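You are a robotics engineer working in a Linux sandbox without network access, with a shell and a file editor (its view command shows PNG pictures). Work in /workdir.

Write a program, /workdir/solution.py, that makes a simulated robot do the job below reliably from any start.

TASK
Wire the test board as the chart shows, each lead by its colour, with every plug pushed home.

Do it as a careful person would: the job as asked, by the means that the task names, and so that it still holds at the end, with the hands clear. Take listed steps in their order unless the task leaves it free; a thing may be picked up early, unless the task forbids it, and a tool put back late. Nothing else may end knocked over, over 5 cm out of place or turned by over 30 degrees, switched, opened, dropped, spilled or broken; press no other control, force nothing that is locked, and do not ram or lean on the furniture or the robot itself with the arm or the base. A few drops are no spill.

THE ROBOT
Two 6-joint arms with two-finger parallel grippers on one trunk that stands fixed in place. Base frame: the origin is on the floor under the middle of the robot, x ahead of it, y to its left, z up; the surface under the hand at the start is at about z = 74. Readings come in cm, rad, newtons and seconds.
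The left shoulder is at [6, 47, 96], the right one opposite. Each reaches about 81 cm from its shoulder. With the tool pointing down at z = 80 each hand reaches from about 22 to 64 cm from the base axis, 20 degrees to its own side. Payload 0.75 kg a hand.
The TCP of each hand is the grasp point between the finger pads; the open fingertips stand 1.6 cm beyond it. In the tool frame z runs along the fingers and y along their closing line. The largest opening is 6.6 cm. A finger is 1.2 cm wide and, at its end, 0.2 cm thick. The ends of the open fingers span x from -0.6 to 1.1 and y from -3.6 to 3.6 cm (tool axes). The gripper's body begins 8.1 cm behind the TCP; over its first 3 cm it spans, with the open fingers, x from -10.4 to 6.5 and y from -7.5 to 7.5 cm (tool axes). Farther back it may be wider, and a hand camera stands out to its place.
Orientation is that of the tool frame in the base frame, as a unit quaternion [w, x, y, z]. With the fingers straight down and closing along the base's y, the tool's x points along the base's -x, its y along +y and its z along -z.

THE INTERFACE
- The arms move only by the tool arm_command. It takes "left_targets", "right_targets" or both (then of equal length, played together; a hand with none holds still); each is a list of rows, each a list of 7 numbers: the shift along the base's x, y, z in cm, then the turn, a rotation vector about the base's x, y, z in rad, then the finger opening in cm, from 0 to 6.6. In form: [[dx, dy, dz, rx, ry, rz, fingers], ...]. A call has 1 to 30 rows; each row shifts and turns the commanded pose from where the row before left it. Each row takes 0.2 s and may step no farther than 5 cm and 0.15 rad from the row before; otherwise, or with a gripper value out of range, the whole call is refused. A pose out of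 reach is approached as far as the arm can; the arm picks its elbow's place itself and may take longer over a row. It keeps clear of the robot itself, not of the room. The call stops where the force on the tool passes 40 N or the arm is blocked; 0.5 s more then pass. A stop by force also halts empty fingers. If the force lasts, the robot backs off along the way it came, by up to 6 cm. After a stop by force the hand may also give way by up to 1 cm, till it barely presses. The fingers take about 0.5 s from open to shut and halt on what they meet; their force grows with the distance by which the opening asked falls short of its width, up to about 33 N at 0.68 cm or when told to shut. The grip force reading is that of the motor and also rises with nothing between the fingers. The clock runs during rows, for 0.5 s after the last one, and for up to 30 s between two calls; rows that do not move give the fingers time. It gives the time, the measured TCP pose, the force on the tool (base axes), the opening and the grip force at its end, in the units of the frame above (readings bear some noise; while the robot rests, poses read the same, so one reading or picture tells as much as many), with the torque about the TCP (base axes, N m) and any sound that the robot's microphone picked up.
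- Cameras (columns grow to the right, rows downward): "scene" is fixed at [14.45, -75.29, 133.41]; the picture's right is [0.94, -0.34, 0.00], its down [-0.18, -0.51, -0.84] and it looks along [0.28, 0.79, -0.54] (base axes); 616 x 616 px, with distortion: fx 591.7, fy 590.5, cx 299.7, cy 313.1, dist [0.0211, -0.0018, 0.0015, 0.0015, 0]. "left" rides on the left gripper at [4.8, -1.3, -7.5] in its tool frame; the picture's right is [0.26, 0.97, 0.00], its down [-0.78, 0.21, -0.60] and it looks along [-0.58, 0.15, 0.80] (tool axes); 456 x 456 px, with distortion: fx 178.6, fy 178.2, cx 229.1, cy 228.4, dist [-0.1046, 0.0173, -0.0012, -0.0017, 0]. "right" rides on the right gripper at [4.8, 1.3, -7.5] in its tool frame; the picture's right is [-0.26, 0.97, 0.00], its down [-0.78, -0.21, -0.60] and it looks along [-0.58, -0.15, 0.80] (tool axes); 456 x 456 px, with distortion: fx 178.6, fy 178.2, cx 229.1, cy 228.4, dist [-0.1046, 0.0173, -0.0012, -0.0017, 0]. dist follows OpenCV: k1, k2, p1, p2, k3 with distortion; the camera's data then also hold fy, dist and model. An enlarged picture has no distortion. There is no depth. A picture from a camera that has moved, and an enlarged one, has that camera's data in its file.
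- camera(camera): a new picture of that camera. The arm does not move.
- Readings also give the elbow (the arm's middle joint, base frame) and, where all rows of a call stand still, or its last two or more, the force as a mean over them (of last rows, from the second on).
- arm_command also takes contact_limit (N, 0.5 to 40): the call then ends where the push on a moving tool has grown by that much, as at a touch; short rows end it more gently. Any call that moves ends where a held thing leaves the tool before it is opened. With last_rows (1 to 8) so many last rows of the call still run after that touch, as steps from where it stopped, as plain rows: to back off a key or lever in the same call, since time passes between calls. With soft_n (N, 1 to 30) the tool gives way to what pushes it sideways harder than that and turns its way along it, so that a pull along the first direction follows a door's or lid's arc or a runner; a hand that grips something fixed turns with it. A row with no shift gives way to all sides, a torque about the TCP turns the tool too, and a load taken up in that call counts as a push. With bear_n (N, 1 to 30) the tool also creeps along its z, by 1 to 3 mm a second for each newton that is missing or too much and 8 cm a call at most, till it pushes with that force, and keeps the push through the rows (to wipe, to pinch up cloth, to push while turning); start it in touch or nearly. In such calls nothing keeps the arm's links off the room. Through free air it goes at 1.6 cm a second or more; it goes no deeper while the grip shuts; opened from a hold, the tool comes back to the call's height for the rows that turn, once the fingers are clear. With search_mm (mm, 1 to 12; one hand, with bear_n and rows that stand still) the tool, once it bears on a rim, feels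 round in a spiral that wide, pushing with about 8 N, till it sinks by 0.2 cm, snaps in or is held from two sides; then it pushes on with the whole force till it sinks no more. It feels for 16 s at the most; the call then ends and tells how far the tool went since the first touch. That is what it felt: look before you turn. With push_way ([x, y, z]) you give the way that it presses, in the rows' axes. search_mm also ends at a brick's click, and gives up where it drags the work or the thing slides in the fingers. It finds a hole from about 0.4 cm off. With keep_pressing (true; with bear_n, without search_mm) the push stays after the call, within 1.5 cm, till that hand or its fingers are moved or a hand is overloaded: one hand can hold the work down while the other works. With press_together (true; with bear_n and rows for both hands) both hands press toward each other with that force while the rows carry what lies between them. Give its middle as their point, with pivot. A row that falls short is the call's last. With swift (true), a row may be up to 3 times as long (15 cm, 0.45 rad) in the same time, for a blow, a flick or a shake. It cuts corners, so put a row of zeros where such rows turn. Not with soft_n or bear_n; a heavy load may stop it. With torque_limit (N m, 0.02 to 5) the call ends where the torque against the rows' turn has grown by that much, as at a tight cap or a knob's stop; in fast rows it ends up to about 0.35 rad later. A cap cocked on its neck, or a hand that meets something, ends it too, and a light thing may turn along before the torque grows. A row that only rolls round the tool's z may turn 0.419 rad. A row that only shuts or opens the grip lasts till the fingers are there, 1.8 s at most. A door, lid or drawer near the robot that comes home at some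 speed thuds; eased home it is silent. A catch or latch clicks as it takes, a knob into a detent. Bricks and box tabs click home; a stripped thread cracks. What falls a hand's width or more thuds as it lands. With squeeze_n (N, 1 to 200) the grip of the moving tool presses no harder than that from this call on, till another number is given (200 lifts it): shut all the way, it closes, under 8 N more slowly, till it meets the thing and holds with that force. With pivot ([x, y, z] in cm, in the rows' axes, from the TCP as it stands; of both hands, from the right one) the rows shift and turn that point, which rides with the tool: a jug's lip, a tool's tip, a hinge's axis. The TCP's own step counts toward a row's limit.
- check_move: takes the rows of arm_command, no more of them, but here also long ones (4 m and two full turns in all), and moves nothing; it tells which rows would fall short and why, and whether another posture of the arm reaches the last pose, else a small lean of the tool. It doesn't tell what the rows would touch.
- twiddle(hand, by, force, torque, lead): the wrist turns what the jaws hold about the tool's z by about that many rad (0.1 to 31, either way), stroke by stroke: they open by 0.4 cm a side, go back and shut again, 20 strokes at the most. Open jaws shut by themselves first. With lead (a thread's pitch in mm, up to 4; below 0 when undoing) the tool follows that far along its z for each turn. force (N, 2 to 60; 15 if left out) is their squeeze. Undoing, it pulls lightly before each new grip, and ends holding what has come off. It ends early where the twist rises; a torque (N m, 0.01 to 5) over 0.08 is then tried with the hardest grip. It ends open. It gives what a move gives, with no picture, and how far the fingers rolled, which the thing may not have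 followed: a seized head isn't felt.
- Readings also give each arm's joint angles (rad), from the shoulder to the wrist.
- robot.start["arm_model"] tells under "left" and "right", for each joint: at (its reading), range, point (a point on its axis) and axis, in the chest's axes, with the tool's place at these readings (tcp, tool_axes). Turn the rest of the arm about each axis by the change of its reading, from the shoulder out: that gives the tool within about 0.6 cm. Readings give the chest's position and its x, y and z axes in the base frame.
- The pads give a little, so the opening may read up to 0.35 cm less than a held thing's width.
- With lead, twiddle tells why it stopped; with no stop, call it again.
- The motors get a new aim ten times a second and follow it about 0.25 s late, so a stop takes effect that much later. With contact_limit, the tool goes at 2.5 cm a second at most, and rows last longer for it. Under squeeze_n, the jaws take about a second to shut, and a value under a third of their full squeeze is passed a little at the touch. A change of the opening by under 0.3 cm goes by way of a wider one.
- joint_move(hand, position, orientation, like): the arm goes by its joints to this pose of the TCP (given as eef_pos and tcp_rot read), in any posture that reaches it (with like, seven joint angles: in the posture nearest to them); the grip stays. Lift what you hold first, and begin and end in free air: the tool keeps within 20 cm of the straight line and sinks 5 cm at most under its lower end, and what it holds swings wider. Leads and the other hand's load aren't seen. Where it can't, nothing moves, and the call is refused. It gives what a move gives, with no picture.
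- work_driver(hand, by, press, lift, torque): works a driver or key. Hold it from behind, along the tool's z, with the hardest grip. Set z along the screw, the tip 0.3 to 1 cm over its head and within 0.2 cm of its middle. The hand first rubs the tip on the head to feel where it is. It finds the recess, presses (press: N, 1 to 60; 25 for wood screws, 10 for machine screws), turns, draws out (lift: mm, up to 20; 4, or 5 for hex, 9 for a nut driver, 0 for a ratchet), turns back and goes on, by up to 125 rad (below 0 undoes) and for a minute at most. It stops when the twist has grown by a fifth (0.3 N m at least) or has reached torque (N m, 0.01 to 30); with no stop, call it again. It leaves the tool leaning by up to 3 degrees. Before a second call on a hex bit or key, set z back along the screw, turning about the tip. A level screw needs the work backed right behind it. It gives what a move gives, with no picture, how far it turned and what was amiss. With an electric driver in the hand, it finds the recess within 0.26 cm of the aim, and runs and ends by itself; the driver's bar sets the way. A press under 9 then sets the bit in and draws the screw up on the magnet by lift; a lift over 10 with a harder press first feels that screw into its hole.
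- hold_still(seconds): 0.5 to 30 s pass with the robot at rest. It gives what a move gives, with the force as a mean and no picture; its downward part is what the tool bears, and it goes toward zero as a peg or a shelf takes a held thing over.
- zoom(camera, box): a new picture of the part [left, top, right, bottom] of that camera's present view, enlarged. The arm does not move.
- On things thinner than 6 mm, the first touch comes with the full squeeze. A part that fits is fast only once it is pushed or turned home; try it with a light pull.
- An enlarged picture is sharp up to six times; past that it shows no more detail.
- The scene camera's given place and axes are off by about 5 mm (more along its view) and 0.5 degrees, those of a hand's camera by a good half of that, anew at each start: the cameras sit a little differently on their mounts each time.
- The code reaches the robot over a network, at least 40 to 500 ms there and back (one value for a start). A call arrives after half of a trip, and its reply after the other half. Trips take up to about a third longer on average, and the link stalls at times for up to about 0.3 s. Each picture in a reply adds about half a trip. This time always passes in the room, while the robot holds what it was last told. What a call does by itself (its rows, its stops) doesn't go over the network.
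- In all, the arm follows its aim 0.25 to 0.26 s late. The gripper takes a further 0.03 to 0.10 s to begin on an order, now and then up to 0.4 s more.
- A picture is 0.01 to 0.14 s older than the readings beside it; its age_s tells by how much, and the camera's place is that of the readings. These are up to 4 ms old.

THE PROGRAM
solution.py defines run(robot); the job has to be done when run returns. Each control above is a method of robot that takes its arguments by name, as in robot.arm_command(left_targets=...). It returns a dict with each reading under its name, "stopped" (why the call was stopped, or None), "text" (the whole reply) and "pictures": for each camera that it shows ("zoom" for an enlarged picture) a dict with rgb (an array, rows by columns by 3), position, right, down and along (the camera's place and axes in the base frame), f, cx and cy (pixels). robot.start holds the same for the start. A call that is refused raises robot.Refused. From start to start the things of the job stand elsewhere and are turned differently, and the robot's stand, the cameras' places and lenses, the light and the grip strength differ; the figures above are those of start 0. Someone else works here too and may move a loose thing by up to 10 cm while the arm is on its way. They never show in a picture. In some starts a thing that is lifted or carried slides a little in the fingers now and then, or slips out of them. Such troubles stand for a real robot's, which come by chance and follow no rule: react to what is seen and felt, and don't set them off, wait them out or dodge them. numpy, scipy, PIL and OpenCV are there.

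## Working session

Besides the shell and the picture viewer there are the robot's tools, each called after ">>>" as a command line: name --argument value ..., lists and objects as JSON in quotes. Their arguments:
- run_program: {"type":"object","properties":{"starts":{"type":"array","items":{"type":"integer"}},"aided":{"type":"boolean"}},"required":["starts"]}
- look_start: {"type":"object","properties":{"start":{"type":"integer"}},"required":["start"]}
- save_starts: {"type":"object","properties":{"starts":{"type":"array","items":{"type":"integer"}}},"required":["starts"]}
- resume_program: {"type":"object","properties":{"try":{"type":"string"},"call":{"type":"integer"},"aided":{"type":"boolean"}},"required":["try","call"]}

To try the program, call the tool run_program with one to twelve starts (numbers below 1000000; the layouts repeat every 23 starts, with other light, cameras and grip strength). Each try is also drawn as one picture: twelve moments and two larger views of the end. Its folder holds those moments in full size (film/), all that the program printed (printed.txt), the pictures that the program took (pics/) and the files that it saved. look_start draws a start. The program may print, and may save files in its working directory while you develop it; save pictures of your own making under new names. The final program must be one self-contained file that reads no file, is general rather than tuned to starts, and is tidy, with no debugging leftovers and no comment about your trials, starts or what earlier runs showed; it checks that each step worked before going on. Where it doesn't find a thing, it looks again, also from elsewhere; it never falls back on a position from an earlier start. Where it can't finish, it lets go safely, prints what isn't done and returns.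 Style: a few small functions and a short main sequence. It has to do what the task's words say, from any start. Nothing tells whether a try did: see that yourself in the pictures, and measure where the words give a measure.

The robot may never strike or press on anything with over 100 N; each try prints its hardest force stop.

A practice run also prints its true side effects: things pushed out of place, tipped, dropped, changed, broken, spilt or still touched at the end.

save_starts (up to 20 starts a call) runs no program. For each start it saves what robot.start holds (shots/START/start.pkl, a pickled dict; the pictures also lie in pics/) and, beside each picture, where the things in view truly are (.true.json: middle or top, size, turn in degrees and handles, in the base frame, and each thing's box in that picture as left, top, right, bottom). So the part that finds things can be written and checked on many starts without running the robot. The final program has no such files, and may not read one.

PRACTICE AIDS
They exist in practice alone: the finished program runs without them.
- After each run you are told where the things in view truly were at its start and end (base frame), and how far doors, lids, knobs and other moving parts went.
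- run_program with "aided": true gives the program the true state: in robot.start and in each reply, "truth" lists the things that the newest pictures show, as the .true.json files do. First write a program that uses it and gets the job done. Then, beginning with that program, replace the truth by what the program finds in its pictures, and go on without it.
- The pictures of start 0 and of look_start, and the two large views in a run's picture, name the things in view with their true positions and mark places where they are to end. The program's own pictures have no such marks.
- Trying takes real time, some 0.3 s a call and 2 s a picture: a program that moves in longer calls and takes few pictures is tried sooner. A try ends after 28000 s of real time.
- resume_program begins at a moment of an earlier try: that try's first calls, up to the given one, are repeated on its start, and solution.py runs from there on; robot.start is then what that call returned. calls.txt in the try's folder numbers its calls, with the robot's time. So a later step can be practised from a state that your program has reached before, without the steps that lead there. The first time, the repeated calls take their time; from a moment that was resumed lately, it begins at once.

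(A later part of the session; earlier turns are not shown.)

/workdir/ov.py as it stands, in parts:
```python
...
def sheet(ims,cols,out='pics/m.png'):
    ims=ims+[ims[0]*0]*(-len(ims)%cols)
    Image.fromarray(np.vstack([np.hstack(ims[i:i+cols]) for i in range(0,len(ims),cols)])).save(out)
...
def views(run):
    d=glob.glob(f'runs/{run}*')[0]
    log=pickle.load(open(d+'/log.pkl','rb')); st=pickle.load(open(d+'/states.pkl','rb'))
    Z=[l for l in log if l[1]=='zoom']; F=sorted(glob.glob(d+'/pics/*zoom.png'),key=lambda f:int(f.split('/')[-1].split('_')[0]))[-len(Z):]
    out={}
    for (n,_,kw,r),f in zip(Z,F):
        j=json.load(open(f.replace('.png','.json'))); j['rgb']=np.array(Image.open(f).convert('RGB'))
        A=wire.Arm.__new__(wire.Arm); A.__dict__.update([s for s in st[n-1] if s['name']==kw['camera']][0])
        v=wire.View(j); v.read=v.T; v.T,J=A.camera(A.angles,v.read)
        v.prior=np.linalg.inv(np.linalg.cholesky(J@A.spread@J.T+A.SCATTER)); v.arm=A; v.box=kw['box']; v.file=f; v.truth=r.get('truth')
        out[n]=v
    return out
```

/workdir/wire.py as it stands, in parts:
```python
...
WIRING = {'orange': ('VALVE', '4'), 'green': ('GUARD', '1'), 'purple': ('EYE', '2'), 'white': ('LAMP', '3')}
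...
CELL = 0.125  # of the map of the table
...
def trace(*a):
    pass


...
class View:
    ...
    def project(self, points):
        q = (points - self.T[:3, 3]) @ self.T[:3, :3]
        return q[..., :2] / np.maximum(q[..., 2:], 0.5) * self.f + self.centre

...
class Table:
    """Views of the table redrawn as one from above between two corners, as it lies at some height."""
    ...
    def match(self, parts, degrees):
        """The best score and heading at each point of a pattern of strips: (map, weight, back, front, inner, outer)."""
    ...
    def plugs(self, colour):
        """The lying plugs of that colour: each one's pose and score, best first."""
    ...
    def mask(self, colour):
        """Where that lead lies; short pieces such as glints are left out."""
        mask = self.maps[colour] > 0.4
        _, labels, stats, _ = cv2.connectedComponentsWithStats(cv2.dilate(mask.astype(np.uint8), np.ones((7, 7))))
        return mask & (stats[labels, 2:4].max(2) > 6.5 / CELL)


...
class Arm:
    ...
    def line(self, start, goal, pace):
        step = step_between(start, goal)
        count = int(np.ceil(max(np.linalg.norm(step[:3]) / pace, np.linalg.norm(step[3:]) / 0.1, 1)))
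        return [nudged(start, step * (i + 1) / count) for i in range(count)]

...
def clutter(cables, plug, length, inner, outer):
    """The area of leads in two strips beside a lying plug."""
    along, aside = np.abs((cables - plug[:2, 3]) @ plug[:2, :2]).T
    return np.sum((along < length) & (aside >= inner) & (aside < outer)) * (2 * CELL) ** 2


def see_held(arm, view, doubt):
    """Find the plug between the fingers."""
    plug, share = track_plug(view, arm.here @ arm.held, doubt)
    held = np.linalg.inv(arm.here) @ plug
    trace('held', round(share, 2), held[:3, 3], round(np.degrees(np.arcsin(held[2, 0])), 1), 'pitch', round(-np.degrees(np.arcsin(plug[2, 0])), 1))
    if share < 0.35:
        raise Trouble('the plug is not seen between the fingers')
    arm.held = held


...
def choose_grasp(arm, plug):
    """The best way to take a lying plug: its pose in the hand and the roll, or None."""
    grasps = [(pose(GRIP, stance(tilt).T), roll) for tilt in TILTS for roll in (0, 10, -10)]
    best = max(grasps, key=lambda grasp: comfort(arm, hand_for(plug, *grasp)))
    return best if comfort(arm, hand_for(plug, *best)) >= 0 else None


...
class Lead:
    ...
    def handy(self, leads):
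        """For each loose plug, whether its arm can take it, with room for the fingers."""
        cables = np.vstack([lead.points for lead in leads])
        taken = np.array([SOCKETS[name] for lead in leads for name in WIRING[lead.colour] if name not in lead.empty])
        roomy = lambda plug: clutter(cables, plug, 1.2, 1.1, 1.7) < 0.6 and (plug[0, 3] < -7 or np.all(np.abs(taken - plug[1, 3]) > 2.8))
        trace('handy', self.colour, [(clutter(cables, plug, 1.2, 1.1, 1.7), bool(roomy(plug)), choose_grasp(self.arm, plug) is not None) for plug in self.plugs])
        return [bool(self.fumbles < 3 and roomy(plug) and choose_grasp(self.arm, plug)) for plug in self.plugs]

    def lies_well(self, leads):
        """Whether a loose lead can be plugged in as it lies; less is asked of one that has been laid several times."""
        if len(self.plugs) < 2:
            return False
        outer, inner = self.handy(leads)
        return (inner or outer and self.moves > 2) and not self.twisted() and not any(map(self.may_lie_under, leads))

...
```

```bash
cd /workdir && python rp.py 031_start52 | cut -c1-420; python rp.py 031_start62 | cut -c1-420; python rp.py 031 | grep -o "S\.[0-9]*/[-0-9.]*" | tr '\n' ' '
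```

```text
031_start52 calls 683 t 1074 wall 1829 
  39 orange 0 True [] [[-4,8,5,1.67],[-5,17,5,1.47]] unhandy[((0.0),True,True),((0.0),True,False)] LAYOUT right orange [-25.3 11.3 -1.4] 8 0 -11.0 -11.0 t6 e5 p0.33 
  63 green 0 True ['orange'] [[-10,-9,0,1.74],[-10,-1,0,1.74]] unhandy[((0.0),True,True),((0.4375),True,False)] c c c c c c c c c LAYOUT right orange [-27.5 -9.3 1.0] 0 0 -11.0 -11.0 t13 e3 p0.3 
  95 green 0 True [] [[-10,-1,0,1.73],[-11,-10,0,1.67]] unhandy[((0.0),True,True),((0.0),True,False)] LAYOUT left green [-29.5 -1.8 0.6] 0 0 11.0 11.0 TROUBLE@98 the green lead has moved 
  106 green 0 True [] [[-10,-1,0,1.74],[-11,-9,0,1.7]] unhandy[((0.0),True,True),((0.0),True,False)] c c c LAYOUT left green [-30.5 -3.1 1.0] 8 -7 11.0 11.0 t5 e4 p0.39 
  132 orange 2 False [] [[-9,-3,5,1.71],[-7,-11,10,1.68]] w8.8 VALVE L.89 L.87 g1.34 h.86/30 r0 h.8/29 h.67/29 h.76/30 OK(1.03 10.9) 
  169 white 0 True ['orange'] [[-16,-27,-15,1.68]] LAYOUT right white [-30. -14.3 -0.1] -8 0 -29.0 -19.0 t6 e6 p0.33 
  191 orange 0 False ['white'] [[-8,-3,35,1.71]] 4 L.84 L.76 g1.41 h.82/30 r0 h.76/30 h.75/30 h.65/29 OK(0.91 9.6) 
  229 green 1 False [] [[-7,7,5,1.68],[-11,9,-50,1.38]] w7.7 GUARD L.78 L.8 g1.4 h.7/23 r0 h.72/23 h.74/22 h.73/21 MISS@259(0.83 22.5) h.68/19 h.78/17 h.78/17 MISS@279(0.81 26.6) h.74/14 h.74/14 h.76/14 MISS@298(0.66 21.9) TROUBLE@299 the plug does not go into GUARD 
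  312 green 1 True [] [[-7,21,50,1.75],[-13,19,5,1.58]] LAYOUT left green [-26.1 8.3 -0.9] 0 0 11.0 11.0 t7 e7 p0.28 
  335 green 2 False [] [[-6,5,0,1.72],[-10,15,-5,1.66]] w9.0 GUARD L.95 L.95 g1.37 h.78/29 r0 h.79/28 h.81/28 h.81/28 OK(0.89 7.2) 
  373 green 0 False [] [[-6,5,0,1.71]] 1 L.94 L.94 g1.36 h.78/30 r0 h.74/29 h.72/29 h.77/29 OK(0.95 13.0) 
  411 purple 0 False [] [[-9,25,-20,1.75],[-6,33,-20,1.75]] w9.1 EYE L.97 L.97 g1.37 h.77/23 r0 h.84/22 h.82/23 h.78/23 OK(0.95 12.6) 
  449 purple 0 False [] [[-8,23,-5,1.71]] 2 L.93 L.97 g1.36 h.82/29 r-10 h.63/29 h.61/29 h.63/29 o.48 OK(0.9 18.7) 
  487 white 1 False ['orange'] [[-4,-21,25,1.63],[-13,-20,-50,1.56]] unhandy[((0.0625),False,True),((0.5),True,True)] w9.3 c c c c c c c LAYOUT right white [-27.5 -19.2 1.3] 0 0 -29.0 -19.0 t15 e-1 p0.32 
  516 white 2 True [] [[-7,-15,50,1.59],[-14,-18,-50,1.55]] unhandy[((0.0),True,False),((0.4375),True,True)] c c c c c c c c c c LAYOUT right white [-27.5 -22.7 -1.0] 0 0 -29.0 -19.0 t15 e6 p0.29 
  548 white 3 False [] [[-12,-20,-45,1.68],[-8,-29,-20,1.51]] w9.8 LAMP L.88 L.98 g1.37 h.77/29 r-10 h.76/29 h.74/29 h.7/29 MISS@576(0.36 5.8) h.8/27 h.77/27 h.72/26 OK(0.91 12.1) 
  603 white 0 False [] [[-11,-19,-10,1.7]] unhandy[((0.875),False,True)] DRAWOUT right white [-18.1 -19.2 0.1] 0 -14 t15 e3 p0.32 
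  626 white 0 False [] [[-13,-13,5,1.65]] 3 L.91 L.93 g1.32 h.74/29 r0 h.63/29 h.62/29 h.65/28 OK(0.86 13.7) 
  S.68/0.24 S.71/0.23 S.84/0.22 S.73/0.12 S.85/0.13 S.66/0.25 S.84/0.25 S.78/0.14
031_start62 calls 797 t 1572 wall 2419 
  39 purple 0 True ['orange'] [[-18,24,35,1.77],[-13,17,35,1.75]] c c LAYOUT left purple [-31.1 8. -0.3] -8 0 33.0 23.0 t4 e3 p0.32 
  63 white 0 True ['green'] [[-10,-22,-20,1.66],[-7,-14,-15,1.63]] c LAYOUT right white [-27.1 -11.1 0.5] 0 0 -29.0 -21.0 t13 e5 p0.68 TROUBLE@74 the fingers did not close on the white cable alone 
  82 white 0 True ['green'] [[-7,-15,-15,1.65],[-11,-22,-20,1.61]] LAYOUT right white [-25.6 -10. 0.1] 0 0 -29.0 -21.0 t11 e5 p0.28 
  105 orange 0 True [] [[-8,9,0,1.69],[-7,17,10,1.59]] unhandy[((0.0),True,True),((0.0),True,False)] LAYOUT right orange [-27.1 9.6 -0.7] 0 0 -15.0 -11.0 TROUBLE@109 the orange lead has moved 
  117 orange 0 True [] [[-8,9,0,1.69],[-7,17,5,1.59]] unhandy[((0.0),True,True),((0.0),True,False)] c c c c c c c LAYOUT right orange [-28.1 12.5 1.4] 8 7 -15.0 -11.0 t4 e4 p0.37 
  147 green 0 True ['orange'] [[-9,-3,10,1.75],[-11,-10,10,1.71]] unhandy[((0.0),True,False),((0.9375),False,False)] c LAYOUT left green [-29. -5. 0.5] 0 7 11.0 11.0 t5 e3 p0.3 
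  170 orange 1 False [] [[-9,-14,-30,1.65],[-9,-12,20,1.62]] unhandy[((0.875),False,True),((0.3125),True,True)] w3.8 4 L.76 L.88 g1.37 h.81/29 r0 h.7/29 h.72/29 h.72/28 OK(0.86 7.8) 
  207 orange 0 False [] [[-7,-12,10,1.69]] VALVE L.89 L.93 g1.37 h.74/29 r0 h.72/28 h.66/29 h.74/29 OK(1.08 14.4) 
  246 green 1 False [] [[-5,10,20,1.66],[-12,11,-35,1.49]] w7.8 GUARD L.78 L.78 g1.39 h.68/29 r0 h.69/28 h.76/28 h.74/28 MISS@278(0.84 26.0) h.7/27 h.72/26 h.74/25 MISS@297(0.83 24.7) h.72/23 h.7/23 h.75/22 MISS@316(0.69 20.7) TROUBLE@317 the plug does not go into GUARD 
  330 green 1 True [] [[-7,21,45,1.73],[-13,19,5,1.69]] LAYOUT left green [-26.5 8.8 -0.9] 0 0 11.0 11.0 t7 e5 p0.32 
  353 green 2 False [] [[-5,10,15,1.67],[-11,11,-35,1.52]] w7.5 GUARD L.77 L.78 g1.37 h.71/29 r0 h.7/29 h.71/29 h.74/28 OK(0.96 20.0) 
  393 green 0 False [] [] TROUBLE@393 no loose green plug is in sight 
  398 green 0 False [] [] TROUBLE@398 no loose green plug is in sight 
  403 green 0 False [] [] DRAWOUT left green [-11.7 8.2 -1.3] 0 19 t8 e6 p0.3 
  428 green 0 False [] [[-24,3,-90,1.77]] 1 L.89 L.9 g1.37 h.82/24 r-10 h.8/23 h.7/23 h.69/23 OK(1.03 18.4) 
  466 purple 1 False ['green'] [[-6,32,10,1.74],[-6,24,10,1.71]] unhandy[((0.0),True,True),((1.3125),False,True)] LAYOUT left purple [-26.5 26.2 1.4] 0 0 33.0 19.0 t8 e3 p0.31 
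  488 purple 2 False [] [[-8,31,45,1.77],[-13,34,35,1.74]] w7.6 EYE L.95 L.96 g1.35 h.84/29 r0 h.74/26 h.78/26 h.74/26 OK(1.04 7.1) 
  526 purple 0 False [] [[-6,31,50,1.66]] unhandy[((0.4375),False,True)] DRAWOUT left purple [-11.2 26.2 0.7] 0 13 t6 e5 p0.32 
  550 purple 0 False [] [[-14,11,-30,1.73]] 2 L.87 L.93 g1.32 h.73/30 r-17 h.72/30 h.74/30 h.69/29 OK(0.77 9.3) 
  588 white 1 False [] [[-9,-24,-30,1.53],[-6,-24,15,1.53]] unhandy[((0.0),True,True),((0.625),False,True)] c c c c c c c c LAYOUT right white [-27.1 -21. 1.0] 0 0 -31.0 -21.0 t10 e4 p0.27 
  617 white 2 False [] [[-9,-22,-20,1.6],[-8,-32,-20,1.6]] w8.4 LAMP L.96 L.95 g1.37 h.78/29 r-10 h.8/29 h.81/29 h.75/29 MISS@645(0.06 11.4) h.77/27 h.8/28 h.7/28 OK(0.94 15.4) 
  673 white 0 False [] [[-8,-22,0,1.6]] 3 L.93 L.89 g1.4 h.71/29 r0 h.64/28 h.66/28 h.68/27 OK(0.93 10.4) 
  S.72/0.2 S.73/0.2 S.32/-1.26 S.26/-0.15 S.61/0.25 S.88/0.21 S.66/0.22 S.8/0.16 S.7/0.1 
  738 green 0 False ['purple'] [[-6,23,20,1.67]] GUARD L.95 L.97 g1.34 h.84/29 r0 h.78/29 h.78/29 h.78/29 OK(0.96 17.1) 
  S.7/0.19 S.77/0.24 S.79/0.19 S.66/0.22 S.93/0.25 S.68/0.2 S.78/0.18 S.74/0.15
S.71/0.24 S.76/0.19 S.82/0.16 S.8/0.13 S.87/0.19 S.76/0.15 S.8/0.23 S.74/0.32 S.82/0.18 S.78/0.16 S.81/0.25 S.77/0.21 S.84/0.28 S.88/0.3 S.84/0.2 S.72/0.12 S.78/0.22 S.78/0.21 S.85/0.22 S.8/0.28 S.86/0.28 S.7/0.25 S.76/0.08 S.78/0.35 S.74/0.21 S.74/0.21 S.83/0.23 S.76/0.2 S.79/0.2 S.6/0.23 S.83/0.21 S.72/0.06 S.68/0.24 S.71/0.23 S.84/0.22 S.73/0.12 S.85/0.13 S.66/0.25 S.84/0.25 S.78/0.14 S.62/0.19 S.81/0.12 S.82/0.2 S.74/0.18 S.88/0.23 S.84/0.23 S.82/0.2 S.76/0.16 S.72/0.2 S.73/0.2 S.32/-1.26 S.26/-0.15 S.61/0.25 S.88/0.21 S.66/0.22 S.8/0.16 S.7/0.1 S.7/0.19 S.77/0.24 S.79/0.19 S.66/0.22 S.93/0.25 S.68/0.2 S.78/0.18 S.74/0.15 S.82/0.2 S.76/0.08 S.86/0.19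 S.74/0.15 S.88/0.12 S.72/0.18 S.84/0.18 S.74/0.09 
```

```bash
cd /workdir && grep -E "^\[(2[3-6][0-9])\|" runs/031_start52/notes.txt | grep -v creep | cut -c1-190; echo; grep -E "^\[(2[4-7][0-9])\|" runs/031_start62/notes.txt | grep -E "lying|held|tip|pushed|grip" | cut -c1-190
```

```text
[233|396|675] lying 0.78 [ 0.   -0.22  0.12  0.1   0.1  -5.88] [-11.68   9.41   0.87] T [(-11.5, 9.1, 0.9, -51, 90), (-6.8, 7.9, 1.2, 3, 79)]
[235|398|678] lying 0.8 [ 0.01 -0.03 -0.01  0.17  0.14  0.11] [-11.68   9.39   0.86] T [(-11.5, 9.1, 0.9, -51, 90), (-6.8, 7.9, 1.2, 3, 79)]
[238|403|686] gripped 1.4 [ 0.18 -0.   -0.02 -0.04 -0.44  0.19]
[240|404|692] held 0.7 [ 0.11 -0.01  1.16] 23.4 pitch 1.3 T [(-13.9, 12.1, 2.2, -51, 89), (-9.0, 10.2, 1.6, 0, 67)]
[241|406|695] insert GUARD 0 28.05279407470917
[244|411|708] held 0.72 [ 0.03 -0.01  1.25] 23.1 pitch -0.6 T [(-5.6, 18.4, 4.6, -1, 91), (-1.2, 22.5, 2.2, 69, 50)]
[244|411|708] hole 0.97 [-0.22 -0.01  0.13]
[246|412|712] held 0.74 [0.04 0.01 1.26] 22.2 pitch -0.9 T [(-5.2, 18.6, 4.8, 0, 90), (-0.8, 22.7, 2.3, 70, 48)]
[246|412|712] hole 0.79 [-0.2   0.    0.11]
[248|413|716] held 0.73 [ 0.02 -0.01  1.27] 21.9 pitch -0.3 T [(-4.5, 18.6, 4.8, 0, 89), (-0.5, 22.8, 2.3, 73, 47)]
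[248|413|717] hole 0.67 [-0.21  0.01  0.14]
[251|418|726] tip [ 0.12 -0.04 -0.02] T [(-2.6, 18.5, 4.8, 1, 87), (-0.8, 23.2, 2.2, 95, 49)]
[252|419|729] push 0.05 -1.2 
[253|420|731] push 0.18 -1.3 
[254|421|733] push 0.37 2.2 
[255|422|735] push 0.55 11.3 
[256|424|737] push 0.59 12.2 
[257|425|741] push 0.67 18.7 
[258|426|743] push 0.83 22.5 
[259|428|747] pushed  [ 0.94  0.01 -0.09] T [(-1.9, 18.6, 4.7, 0, 89), (-1.0, 23.1, 2.3, 103, 47)]
[263|433|761] held 0.68 [ 0.06 -0.01  1.19] 19.3 pitch -2.7 T [(-6.2, 18.6, 4.8, -1, 94), (-1.9, 22.9, 2.3, 72, 47)]
[263|433|761] hole 0.89 [-0.2   0.01  0.12]
[265|435|766] held 0.78 [ 0.07 -0.04  1.23] 17.7 pitch -1.6 T [(-5.1, 18.3, 4.8, 0, 91), (-1.3, 23.1, 2.2, 77, 49)]
[265|435|766] hole 0.89 [-0.21 -0.02  0.14]
[267|436|771] held 0.78 [ 0.05 -0.    1.25] 17.3 pitch -0.8 T [(-4.4, 18.6, 4.7, 0, 90), (-0.7, 23.5, 2.2, 77, 50)]
[267|436|771] hole 0.76 [-0.22 -0.01  0.15]

[250|525|804] lying 0.78 [-0.05 -0.06  0.07  0.08  0.12 -3.89] [-12.04  10.88   0.81] T [(-12.4, 11.0, 0.8, -40, 90), (-5.6, 11.1, 1.0, 17, 82)]
[252|528|808] lying 0.78 [-0.04  0.02  0.03  0.16  0.2  -0.03] [-12.07  10.89   0.84] T [(-12.4, 11.0, 0.8, -40, 90), (-5.6, 11.1, 1.0, 17, 82)]
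[255|535|816] gripped 1.39 [ 0.06 -0.18  0.13 -0.42 -0.32 -0.08]
[257|537|822] held 0.68 [ 0.25 -0.11  1.31] 29.2 pitch 0.7 T [(-15.2, 13.5, 2.1, -40, 89), (-8.2, 13.0, 1.3, 9, 72)]
[261|544|838] held 0.69 [ 0.19 -0.15  1.41] 28.7 pitch -0.5 T [(-6.2, 18.9, 4.3, -1, 90), (-2.1, 24.3, 2.0, 76, 55)]
[263|546|843] held 0.76 [ 0.18 -0.17  1.42] 28.1 pitch -0.7 T [(-5.7, 18.8, 4.7, 0, 90), (-1.9, 24.3, 2.0, 77, 53)]
[265|549|849] held 0.74 [ 0.18 -0.16  1.46] 28.0 pitch -0.1 T [(-4.9, 18.9, 4.8, 0, 89), (-1.1, 24.4, 2.1, 80, 52)]
[268|555|861] tip [ 0.1   0.06 -0.02] T [(-3.2, 19.0, 4.8, 0, 89), (-0.7, 24.7, 2.1, 92, 51)]
[278|570|884] pushed  [ 0.96  0.02 -0.03] T [(-2.3, 19.0, 4.7, 1, 87), (-0.7, 24.7, 2.0, 98, 52)]
```

```bash
cd /workdir && cat > t30.py <<'E'
from ov import *
ims=[]
for run,ns in (('031_start52',(231,235,240,248)),('031_start62',(248,252,257,265))):
    V=views(run)
    for n in ns: ims.append(np.ascontiguousarray(cv2.resize(V[min(k for k in V if k>=n)].rgb[::-1,::-1],(340,340))))
sheet(ims,4)
E
python t30.py
```

```text
(no output)
```

View /workdir/pics/m.png

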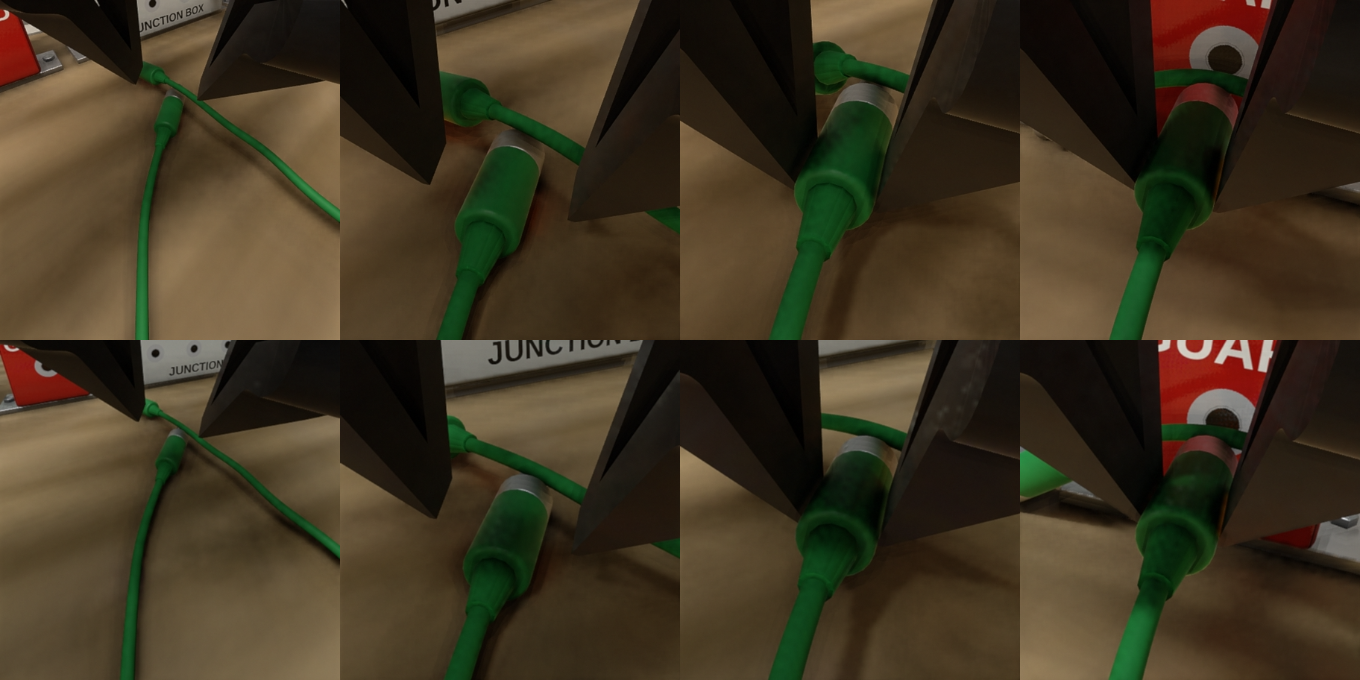

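```bash
cd /workdir && cat > t31.py <<'E'
from ov import *
from wire import *
import re
from multiprocessing import Pool
def job(d):
    cv2.setNumThreads(1)
    run=d.split('/')[1]; V=views(run); T=open(d+'/notes.txt').read(); out=[]
    ms=list(re.finditer(r'\[(\d+)\|\d+\|\d+\] chosen \[(.*?)\] (\w+)\n',T))
    for m,nx in zip(ms,ms[1:]+[None]):
        n=int(m[1]); p=np.array(m[2].split(),float); c=[c for c in WIRING if m[3] in WIRING[c]][0]
        seg=T[m.end():nx.start() if nx else None]; seg=seg.split('] state')[0]
        vs=[V[k] for k in sorted(k for k in V if k<=n)[-2:]]
        t=Table(vs,p-9,p+9,0.6); P=[q for q,_ in t.plugs(c) if np.linalg.norm(q[:2,3]-p)<1]
        if not P: continue
        cab=np.vstack([t.points[::2,::2][t.mask(k)[::2,::2]] for k in WIRING])
        al,asd=((cab-P[0][:2,3])@P[0][:2,:2]).T
        on=np.sum((np.abs(al-2.6)<0.6)&(np.abs(asd)<0.5))/16
        both=min(np.sum((np.abs(al-2.5)<1.3)&(np.abs(asd-s*1.0)<0.25)) for s in (-1,1))/16
        res=' '.join(('OK' if 'snap' in x else 'MISS') for x in re.findall(r'pushed (.*)',seg))+(' DROP' if 'DROP' in seg else '')
        out.append((run,n,c,on,both,res))
    return out
if __name__=='__main__':
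    R=[r for o in Pool(2).map(job,sorted(glob.glob('runs/031*')+glob.glob('runs/028*'))) for r in o]
    pickle.dump(R,open('t31.pkl','wb')); print(len(R))
    for r in R:
        if r[3]>0.1 or r[4]>0.05 or r[5].count('MISS')>1: print(*r[:3],'%.2f %.2f'%r[3:5],r[5])
E
time python t31.py | tail -50
```

```text
028_start39 914 white 0.50 0.06 
028_start39 925 white 0.69 0.06 
028_start39 936 white 0.31 0.00 
028_start39 947 white 0.62 0.06 
028_start39 958 white 0.44 0.00 
028_start39 969 white 0.38 0.00 
028_start39 980 white 0.31 0.00 
028_start39 991 white 0.31 0.00 
028_start39 1002 white 0.44 0.00 
028_start40 196 orange 0.00 0.06  DROP
028_start40 220 orange 0.00 0.06  DROP
028_start40 246 orange 0.00 0.06 OK
028_start40 332 orange 0.50 0.00 OK
028_start40 549 white 0.81 0.00 OK
028_start40 585 white 0.25 0.00 OK
028_start41 263 green 0.00 0.06 OK
028_start41 465 white 0.75 0.06 OK DROP
028_start41 504 white 0.62 0.06 OK
028_start43 472 white 0.25 0.00 OK
028_start43 521 white 0.81 0.00 MISS OK
028_start44 437 white 0.50 0.00 OK
028_start44 474 white 0.75 0.06 OK
028_start45 463 white 0.94 0.00  DROP
028_start45 505 white 1.00 0.19 OK DROP
028_start45 546 white 0.62 0.00 OK
031_start46 365 purple 0.00 0.06 OK
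031_start46 402 white 0.25 0.06 OK
031_start46 439 white 0.38 0.00 OK
031_start47 145 orange 0.00 0.06 OK
031_start47 221 green 0.00 0.06 
031_start47 395 white 0.75 0.00 OK
031_start47 433 white 1.00 0.00 OK
031_start49 186 orange 0.00 0.06 OK
031_start49 410 white 0.56 0.00 OK
031_start49 447 white 0.62 0.00 OK
031_start50 368 white 0.50 0.00 OK
031_start50 429 white 0.50 0.00 OK
031_start52 229 green 0.38 0.12 MISS MISS MISS
031_start52 411 purple 0.00 0.06 OK
031_start52 548 white 0.81 0.00 MISS OK
031_start52 626 white 0.38 0.00 OK
031_start57 459 white 0.50 0.00 OK
031_start57 497 white 0.94 0.00 OK
031_start62 207 orange 0.00 0.06 OK
031_start62 246 green 0.19 0.00 MISS MISS MISS
031_start62 353 green 0.12 0.00 OK
031_start62 617 white 0.56 0.00 MISS OK
031_start62 673 white 0.50 0.00 OK
031_start66 427 white 0.81 0.00 OK
031_start66 465 white 0.25 0.00 OK
real	1m23.758s
user	2m20.699s
sys	0m5.050s
```

```bash
cd /workdir && cat > t32.py <<'E'
from ov import *
from wire import *
ims=[];ms=[]
for run,n,p in (('031_start52',229,(-11,9)),('031_start62',246,(-12,11)),('031_start62',353,(-11,11)),('028_start40',332,None)):
    V=views(run); T=open(glob.glob(f'runs/{run}*')[0]+'/notes.txt').read()
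    import re
    m=re.search(r'\[%d\|\d+\|\d+\] chosen \[(.*?)\] (\w+)\n'%n,T); p=np.array(m[1].split(),float); c=[c for c in WIRING if m[2] in WIRING[c]][0]
    vs=[V[k] for k in sorted(k for k in V if k<=n)[-2:]]
    t=Table(vs,p-9,p+9,0.6); P=[q for q,_ in t.plugs(c) if np.linalg.norm(q[:2,3]-p)<1][0]
    u,v=np.mgrid[5.5:-3:-0.025,4.25:-4.25:-0.025]; pts=P[:2,3]+u[...,None]*P[:2,0]+v[...,None]*P[:2,1]
    w=min(vs,key=lambda v:abs(v.T[1,3]-p[1])); im=cv2.remap(w.rgb,w.project(np.dstack([pts,0*u+.6])).astype(np.float32),None,cv2.INTER_LINEAR)
    mk=np.max([t.mask(k) for k in WIRING],0).astype(np.uint8)*200
    mm=np.repeat(cv2.remap(mk,((pts-(p-9))/CELL)[...,::-1].astype(np.float32),None,cv2.INTER_NEAREST)[...,None],3,2)
    for a in (im,mm):
        for s in (0,1,2,3,4): cv2.line(a,(0,int((5.5-s)*40)),(340,int((5.5-s)*40)),(255,0,0),1)
    ims.append(im); ms.append(mm)
sheet(ims+ms,4)
E
python t32.py
```

```text
(no output)
```

View /workdir/pics/m.png

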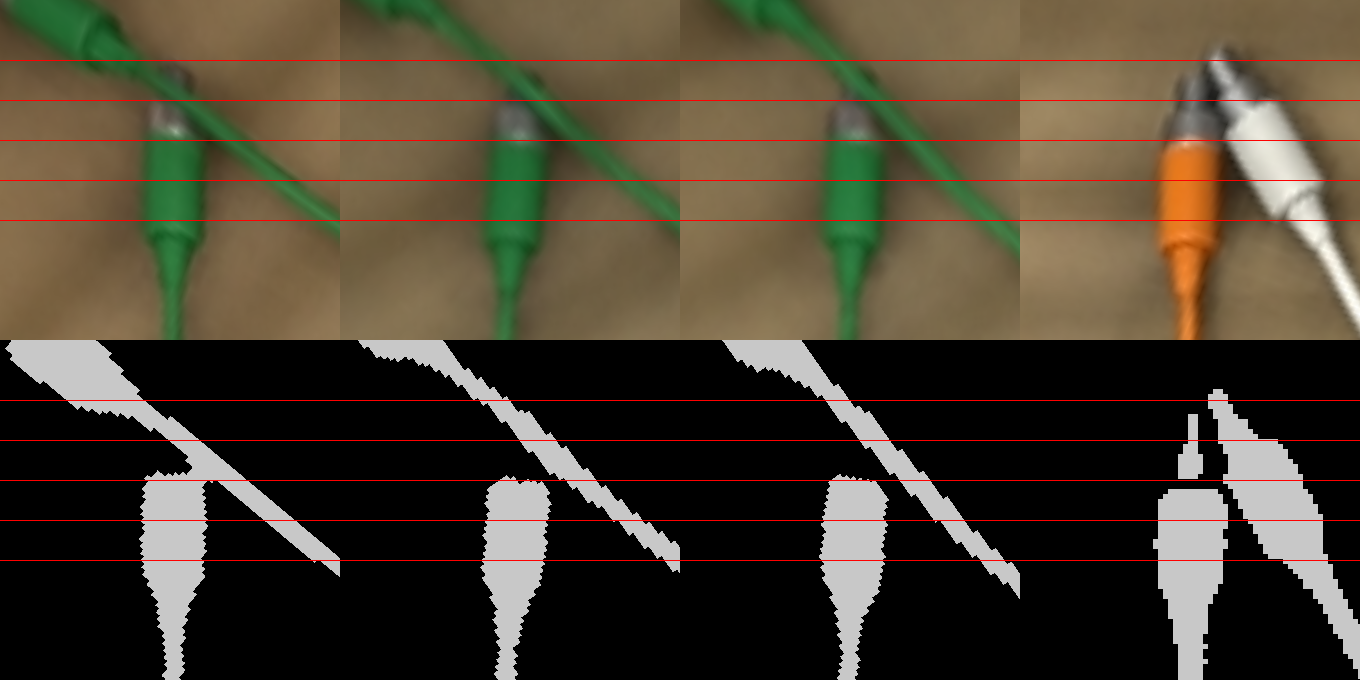

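```bash
cd /workdir && python - <<'E'
s=open('wire.py').read()
def rep(a,b):
    global s
    assert s.count(a)==1,(s.count(a),a)
    s=s.replace(a,b)
rep('''def see_held(arm''','''def crossed(cables, plug):
    """Whether a cable runs across a lying plug's pin, on which it would ride along."""
    along, aside = ((cables - plug[:2, 3]) @ plug[:2, :2]).T
    return np.mean([along.min(where=(along > 1) & (np.abs(aside - side) < 0.2), initial=9) for side in (-1.2, 1.2)]) < 3.7


def see_held(arm''')
a=s.index("        roomy = lambda plug:"); b=s.index("    def lies_well")
s=s[:a]+'''        free = lambda plug: clutter(cables, plug, 1.2, 1.1, 1.7) < 0.6 and not crossed(cables, plug)
        roomy = lambda plug: plug[0, 3] < -7 or np.all(np.abs(taken - plug[1, 3]) > 2.8)
        trace('handy', self.colour, [(clutter(cables, plug, 1.2, 1.1, 1.7), bool(roomy(plug)), choose_grasp(self.arm, plug) is not None, not crossed(cables, plug)) for plug in self.plugs])
        return [bool(self.fumbles < 3 and free(plug) and roomy(plug) and choose_grasp(self.arm, plug)) for plug in self.plugs]

'''+s[b:]
open('wire.py','w').write(s)
t=open('t31.py').read()
t=t.replace("both=min(np.sum((np.abs(al-2.5)<1.3)&(np.abs(asd-s*1.0)<0.25)) for s in (-1,1))/16","both=np.mean([al.min(where=(al > 1) & (np.abs(asd - side) < 0.2), initial=9) for side in (-1.2, 1.2)])").replace("r[3]>0.1 or r[4]>0.05 or","r[4]<4.6 or")
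open('t31.py','w').write(t)
E
time python t31.py | tail -30
```

```text
221
028_start37 404 green 1.12 4.11 OK
028_start41 240 green 0.00 4.05  DROP
031_start52 229 green 0.38 2.82 MISS MISS MISS
031_start62 246 green 0.19 3.27 MISS MISS MISS
031_start62 353 green 0.12 3.17 OK
real	1m12.409s
user	2m14.115s
sys	0m4.063s
```

```bash
cd /workdir && cat > t33.py <<'E'
import glob,re,sys,numpy as np
for pre in sys.argv[1:]:
    R={}
    for d in sorted(glob.glob(f'runs/{pre}*')):
        pend=None
        for l in open(d+'/notes.txt'):
            m=re.match(r'\[(\d+)\|\d+\|\d+\] (\S*) ?(.*)',l)
            if not m: continue
            k,r=m[2],m[3].split(' T [')[0].strip()
            if k=='layout':
                arm,c=r.split()[:2]; pend=c if (arm=='left')==(c in('green','purple')) else None
            if k in('TROUBLE','DROP'): pend=None
            if k=='survey' and pend and r.split()[0]==pend:
                P=eval(r.split(None,1)[1].replace('np.float64','')); 
                R.setdefault(pend,[]).append((np.hypot(P[0][0]-P[1][0],P[0][1]-P[1][1]),abs(P[0][2]-P[1][2]),abs(P[0][0]-P[1][0])) if len(P)==2 else (0,99,9)); pend=None
    A=np.vstack(list(R.values()))
    print(pre,len(A),'dist',np.median(A[:,0]).round(1),'dhead>40: %.2f'%np.mean(A[:,1]>40),'dx>4: %.2f'%np.mean(A[:,2]>4),{c:(len(v),int(np.sum(np.array(v)[:,1]>40))) for c,v in R.items()})
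E
python t33.py 021 023 025 028 031
```

```text
021 18 dist 6.3 dhead>40: 0.11 dx>4: 0.22 {'white': (5, 0), 'orange': (5, 1), 'green': (3, 1), 'purple': (5, 0)}
023 31 dist 7.0 dhead>40: 0.06 dx>4: 0.29 {'orange': (6, 0), 'green': (9, 0), 'purple': (7, 0), 'white': (9, 2)}
025 53 dist 6.9 dhead>40: 0.30 dx>4: 0.49 {'purple': (3, 1), 'orange': (19, 3), 'green': (8, 1), 'white': (23, 11)}
028 61 dist 6.1 dhead>40: 0.25 dx>4: 0.28 {'orange': (29, 6), 'green': (12, 2), 'purple': (15, 5), 'white': (5, 2)}
031 45 dist 6.9 dhead>40: 0.27 dx>4: 0.51 {'orange': (17, 2), 'green': (10, 4), 'purple': (9, 2), 'white': (9, 4)}
```

```bash
cd /workdir && ls -l --time-style=+%H:%M wire_v*.py | awk '{print $6,$7}' | tr '\n' ' '; ls -ld --time-style=+%H:%M runs/021_start* runs/023_start* runs/024_start* runs/025_start* | awk '{print $6,$7}' | awk -F'[ _]' '!s[$2]++'; sed -n '/^def trail/,/^# ----/p;/^def lay_out/,/^def draw_out/p' wire_v4.py; for r in 023 031; do python rp.py $r | grep -A1 "LAYOUT left green" | grep -v '^--' | sed -E 's/unhandy[^ ]* //; s/(c )+//' | cut -c1-150; echo; done
```

```text
21:52 wire_v0.py 23:59 wire_v1.py 00:18 wire_v2.py 01:42 wire_v3.py 02:40 wire_v4.py 04:34 wire_v5.py 06:00 wire_v6.py 06:09 wire_v7.py 06:42 wire_v8.py 01:37 runs/021_start14
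02:16 runs/023_start1
03:08 runs/024_start10
03:58 runs/025_start12
def trail(arm, axes, touch, end, length):
    """Let what hangs by length from the fingers come down at touch, draw its top to end and let go."""
    path = []
    for angle in np.radians([90, 70, 50, 30, 15, 0]):
        place = np.r_[touch + np.cos(angle) * (end - touch), 1.5 + (length - 1.5) * np.sin(angle) + 4 * (not path)]
        path.append(tips_at(arm, place, turn(-0.02 * length * np.sin(angle) * Y) @ axes))
    arm.move(path[0])
    arm.robot.hold_still(seconds=2)
    trace('hanging', arm.gap)
    if arm.gap < 0.1:
        raise Trouble('the cable slipped out of the fingers')
    arm.move(*path[1:])
    arm.grip(PINCH)
    arm.move(shifted(path[-1], 12 * Z))


# ---------------------------------------------------------------- the job
def lay_out(lead, leads, table):
    """Lift a loose lead clear by the middle of its cable and lay it in or toward its lane, plugs ahead."""
    spots = table.stretches(lead.colour)
    if not len(spots):
        raise Trouble(f'the {lead.colour} lead is not in sight')
    arm, spot, tilt, roll = choose_pinch(lead, spots, lead.from_ends(spots))
    touch, end = landing(arm, lead, leads)
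    trace('layout', arm.name, lead.colour, spot, tilt, roll, touch[1], end[1])
    axes = stance(tilt, along_cable(arm, spot), roll)
    pinch(arm, lead, spot, axes)
    arm.move(tips_at(arm, np.array([-22, arm.side * max(arm.side * spot[1], 3), 29]), axes))
    trail(arm, stance(tilt, np.degrees(np.arctan2(*(touch - end)[::-1])) - 90 * arm.side), touch, end, 23.5)


def draw_out(lead, leads, table):
  197 green 1 False [] [[-17,3,-35,1.77],[-14,7,-10,1.72]] w1.3 LAYOUT left green [-30.8 11.1 0. ] -16 0 11.0 11.0 t5 e7 p0.33 
  220 green 2 True [] [[-7,6,-15,1.75],[-16,1,-30,1.75]] LAYOUT left green [-26.5 17. 0.5] 0 0 11.0 11.0 t7 e5 p0.24 
  242 green 3 False [] [[-10,10,25,1.74],[-7,15,20,1.74]] w6.0 GUARD L.97 L.99 g1.38 h.87/30 r0 h.85/29 h.8/29 h.86/29 OK(0.99 8.6) 
  106 green 1 True [] [[-14,-8,-25,1.75],[-9,-5,-40,1.74]] LAYOUT left green [-27.2 6.2 0.6] 0 0 11.0 11.0 TROUBLE@109 the green lead has moved 
  117 green 1 True [] [[-14,-8,-25,1.74],[-9,-5,-40,1.73]] LAYOUT left green [-28.2 5. 1.0] 0 0 11.0 11.0 t5 e4 p0.34 
  141 orange 1 False [] [[-10,-16,-15,1.69],[-10,-20,0,1.69]] w6.5 VALVE L.86 L.92 g1.39 h.74/28 r0 h.74/28 h.78/29 h.76/28 OK(0.91 13.5) 
  125 green 0 True [] [[-9,-9,10,1.73],[-7,-1,5,1.72]] LAYOUT left green [-28.7 -6.1 1.4] 8 0 11.0 11.0 t7 e5 p0.33 
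  147 orange 1 False [] [[-14,-4,20,1.73],[-9,-15,5,1.66]] w9.5 VALVE L.86 L.88 g1.4 h.8/29 r0 h.76/29 h.71/29 h.7/29 OK(1.07 13.2) 
  83 green 0 True [] [[-11,-1,10,1.73],[-9,-9,10,1.72]] LAYOUT left green [-30.3 -7.5 1.3] 16 -7 15.0 17.0 TROUBLE@91 the left arm stopped: out of rea
  99 green 0 True [] [[-9,-9,10,1.73],[-11,-1,10,1.73]] LAYOUT left green [-29.7 -6.1 0.9] 16 0 15.0 17.0 TROUBLE@107 the left arm stopped: out of rea
  115 green 0 True [] [[-11,-1,10,1.72],[-9,-9,10,1.72]] LAYOUT right green [-29.5 -10.6 -0.7] 0 0 -7.0 -4.0 t12 e8 p0.33 
  183 green 1 True [] [[-7,-7,-25,1.73],[-11,-9,10,1.73]] LAYOUT left green [-27.6 -2.1 0.7] 0 0 11.0 11.0 t5 e3 p0.33 
  210 orange 2 False [] [[-8,-12,0,1.71],[-8,-17,20,1.65]] w7.3 VALVE L.9 L.82 g1.4 h.8/28 r0 h.8/28 h.78/29 h.78/28 OK(0.97 10.3) 
  83 green 0 True ['orange'] [[-7,-7,-25,1.72],[-12,-14,-30,1.7]] LAYOUT left green [-27.1 -0.3 0.9] 0 0 11.0 11.0 TROUBLE@86 the green lead has moved
  94 green 0 True [] [[-12,-14,-30,1.71],[-7,-7,-25,1.7]] LAYOUT left green [-26. 0.6 0.3] 0 0 11.0 11.0 t6 e5 p0.27 
  117 green 1 True [] [[-9,19,40,1.74],[-12,23,20,1.73]] LAYOUT left green [-28. 10. -0.9] 0 0 11.0 11.0 t4 e4 p0.33 
  139 orange 1 False [] [[-12,-1,30,1.7],[-8,-16,0,1.65]] w9.3 VALVE L.95 L.88 g1.32 h.8/29 r0 h.73/29 h.75/29 h.74/29 OK(1.12 8.9) 
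  84 green 0 True ['orange'] [[-9,-0,-10,1.72],[-14,-9,-15,1.72]] LAYOUT left green [-29. 4.1 0.3] 0 0 11.0 11.0 t6 e5 p0.3 
  107 orange 1 False [] [[-5,-3,5,1.7],[-3,-12,10,1.38]] w9.4 VALVE L.81 L.82 g1.35 h.74/29 r0 h.75/29 h.72/29 h.74/29 OK(0.95 9.4) 
  183 green 1 False [] [[-12,18,5,1.71],[-6,13,20,1.66]] LAYOUT left green [-28.1 8.6 -0.9] 0 0 11.0 11.0 t10 e6 p0.27 
  206 green 2 False [] [[-7,6,0,1.71],[-9,10,-25,1.7]] w6.6 GUARD L.82 L.88 g1.32 h.74/30 r0 h.74/29 h.72/30 h.7/30 OK(1.07 11.6) 

  129 green 1 True [] [[-16,-5,0,1.69],[-11,-8,-55,1.68]] LAYOUT left green [-28.2 6. 0.6] 0 0 11.0 11.0 t6 e4 p0.27 
  152 orange 3 True [] [[-14,1,30,1.69],[-8,-13,0,1.66]] LAYOUT right orange [-28. -12.1 -0.5] 0 0 -11.0 -11.0 t8 e5 p0.26 
  62 green 0 True ['orange'] [[-4,-11,-25,1.72],[-5,-15,-5,1.69]] LAYOUT left green [-24.6 -8.1 1.3] 16 0 11.0 11.0 t5 e6 p0.35 
  85 orange 1 False [] [[-10,-12,-35,1.72],[-13,-19,-20,1.71]] w8.5 4 L.9 L.84 g1.36 h.72/29 r0 h.63/30 h.66/30 h.68/29 OK(1.14 13.3) 
  158 green 1 True [] [[-8,-7,-35,1.75],[-15,-12,-30,1.74]] LAYOUT left green [-26.1 4.2 0.1] 0 0 11.0 11.0 t6 e6 p0.33 
  186 orange 3 False [] [[-16,-18,-10,1.74],[-16,-16,-35,1.64]] w5.5 VALVE L.86 L.9 g1.3 h.72/29 r0 h.68/28 h.68/29 h.66/28 OK(1.05 11.0) 
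  89 green 0 True [] [[-9,-1,0,1.74],[-7,7,0,1.7]] LAYOUT left green [-28.3 6.6 0.9] 0 0 11.0 11.0 t5 e6 p0.3 
  112 orange 1 False [] [[-11,-4,5,1.73],[-6,-11,10,1.69]] w9.1 VALVE L.88 L.88 g1.34 h.78/29 r0 h.84/28 h.82/29 h.8/28 OK(1.03 9.0) 
  95 green 0 True [] [[-10,-1,0,1.73],[-11,-10,0,1.67]] LAYOUT left green [-29.5 -1.8 0.6] 0 0 11.0 11.0 TROUBLE@98 the green lead has moved 
  106 green 0 True [] [[-10,-1,0,1.74],[-11,-9,0,1.7]] LAYOUT left green [-30.5 -3.1 1.0] 8 -7 11.0 11.0 t5 e4 p0.39 
  132 orange 2 False [] [[-9,-3,5,1.71],[-7,-11,10,1.68]] w8.8 VALVE L.89 L.87 g1.34 h.86/30 r0 h.8/29 h.67/29 h.76/30 OK(1.03 10.9) 
  312 green 1 True [] [[-7,21,50,1.75],[-13,19,5,1.58]] LAYOUT left green [-26.1 8.3 -0.9] 0 0 11.0 11.0 t7 e7 p0.28 
  335 green 2 False [] [[-6,5,0,1.72],[-10,15,-5,1.66]] w9.0 GUARD L.95 L.95 g1.37 h.78/29 r0 h.79/28 h.81/28 h.81/28 OK(0.89 7.2) 
  138 green 1 True [] [[-8,-7,-45,1.76],[-13,-5,-5,1.29]] LAYOUT left green [-28.3 4.1 0.9] 0 0 11.0 9.0 t7 e6 p0.29 
  162 orange 2 False [] [[-9,-11,-5,1.68],[-7,-18,5,1.66]] w8.9 VALVE L.76 L.83 g1.38 h.72/29 r0 h.69/29 h.68/29 h.65/29 OK(1.03 17.8) 
  147 green 0 True ['orange'] [[-9,-3,10,1.75],[-11,-10,10,1.71]] LAYOUT left green [-29. -5. 0.5] 0 7 11.0 11.0 t5 e3 p0.3 
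  170 orange 1 False [] [[-9,-14,-30,1.65],[-9,-12,20,1.62]] w3.8 4 L.76 L.88 g1.37 h.81/29 r0 h.7/29 h.72/29 h.72/28 OK(0.86 7.8) 
  330 green 1 True [] [[-7,21,45,1.73],[-13,19,5,1.69]] LAYOUT left green [-26.5 8.8 -0.9] 0 0 11.0 11.0 t7 e5 p0.32 
  353 green 2 False [] [[-5,10,15,1.67],[-11,11,-35,1.52]] w7.5 GUARD L.77 L.78 g1.37 h.71/29 r0 h.7/29 h.71/29 h.74/28 OK(0.96 20.0) 
  133 green 0 True ['orange'] [[-7,-4,-15,1.74],[-10,-12,-20,1.68]] LAYOUT left green [-27.8 0.1 1.1] 0 0 11.0 7.0 t6 e3 p0.33 
  154 orange 3 False [] [[-8,-15,-25,1.66],[-9,-17,0,1.65]] w5.3 VALVE L.86 L.88 g1.38 h.75/27 r0 h.76/26 h.72/27 h.76/26 OK(1.16 13.5) 
```

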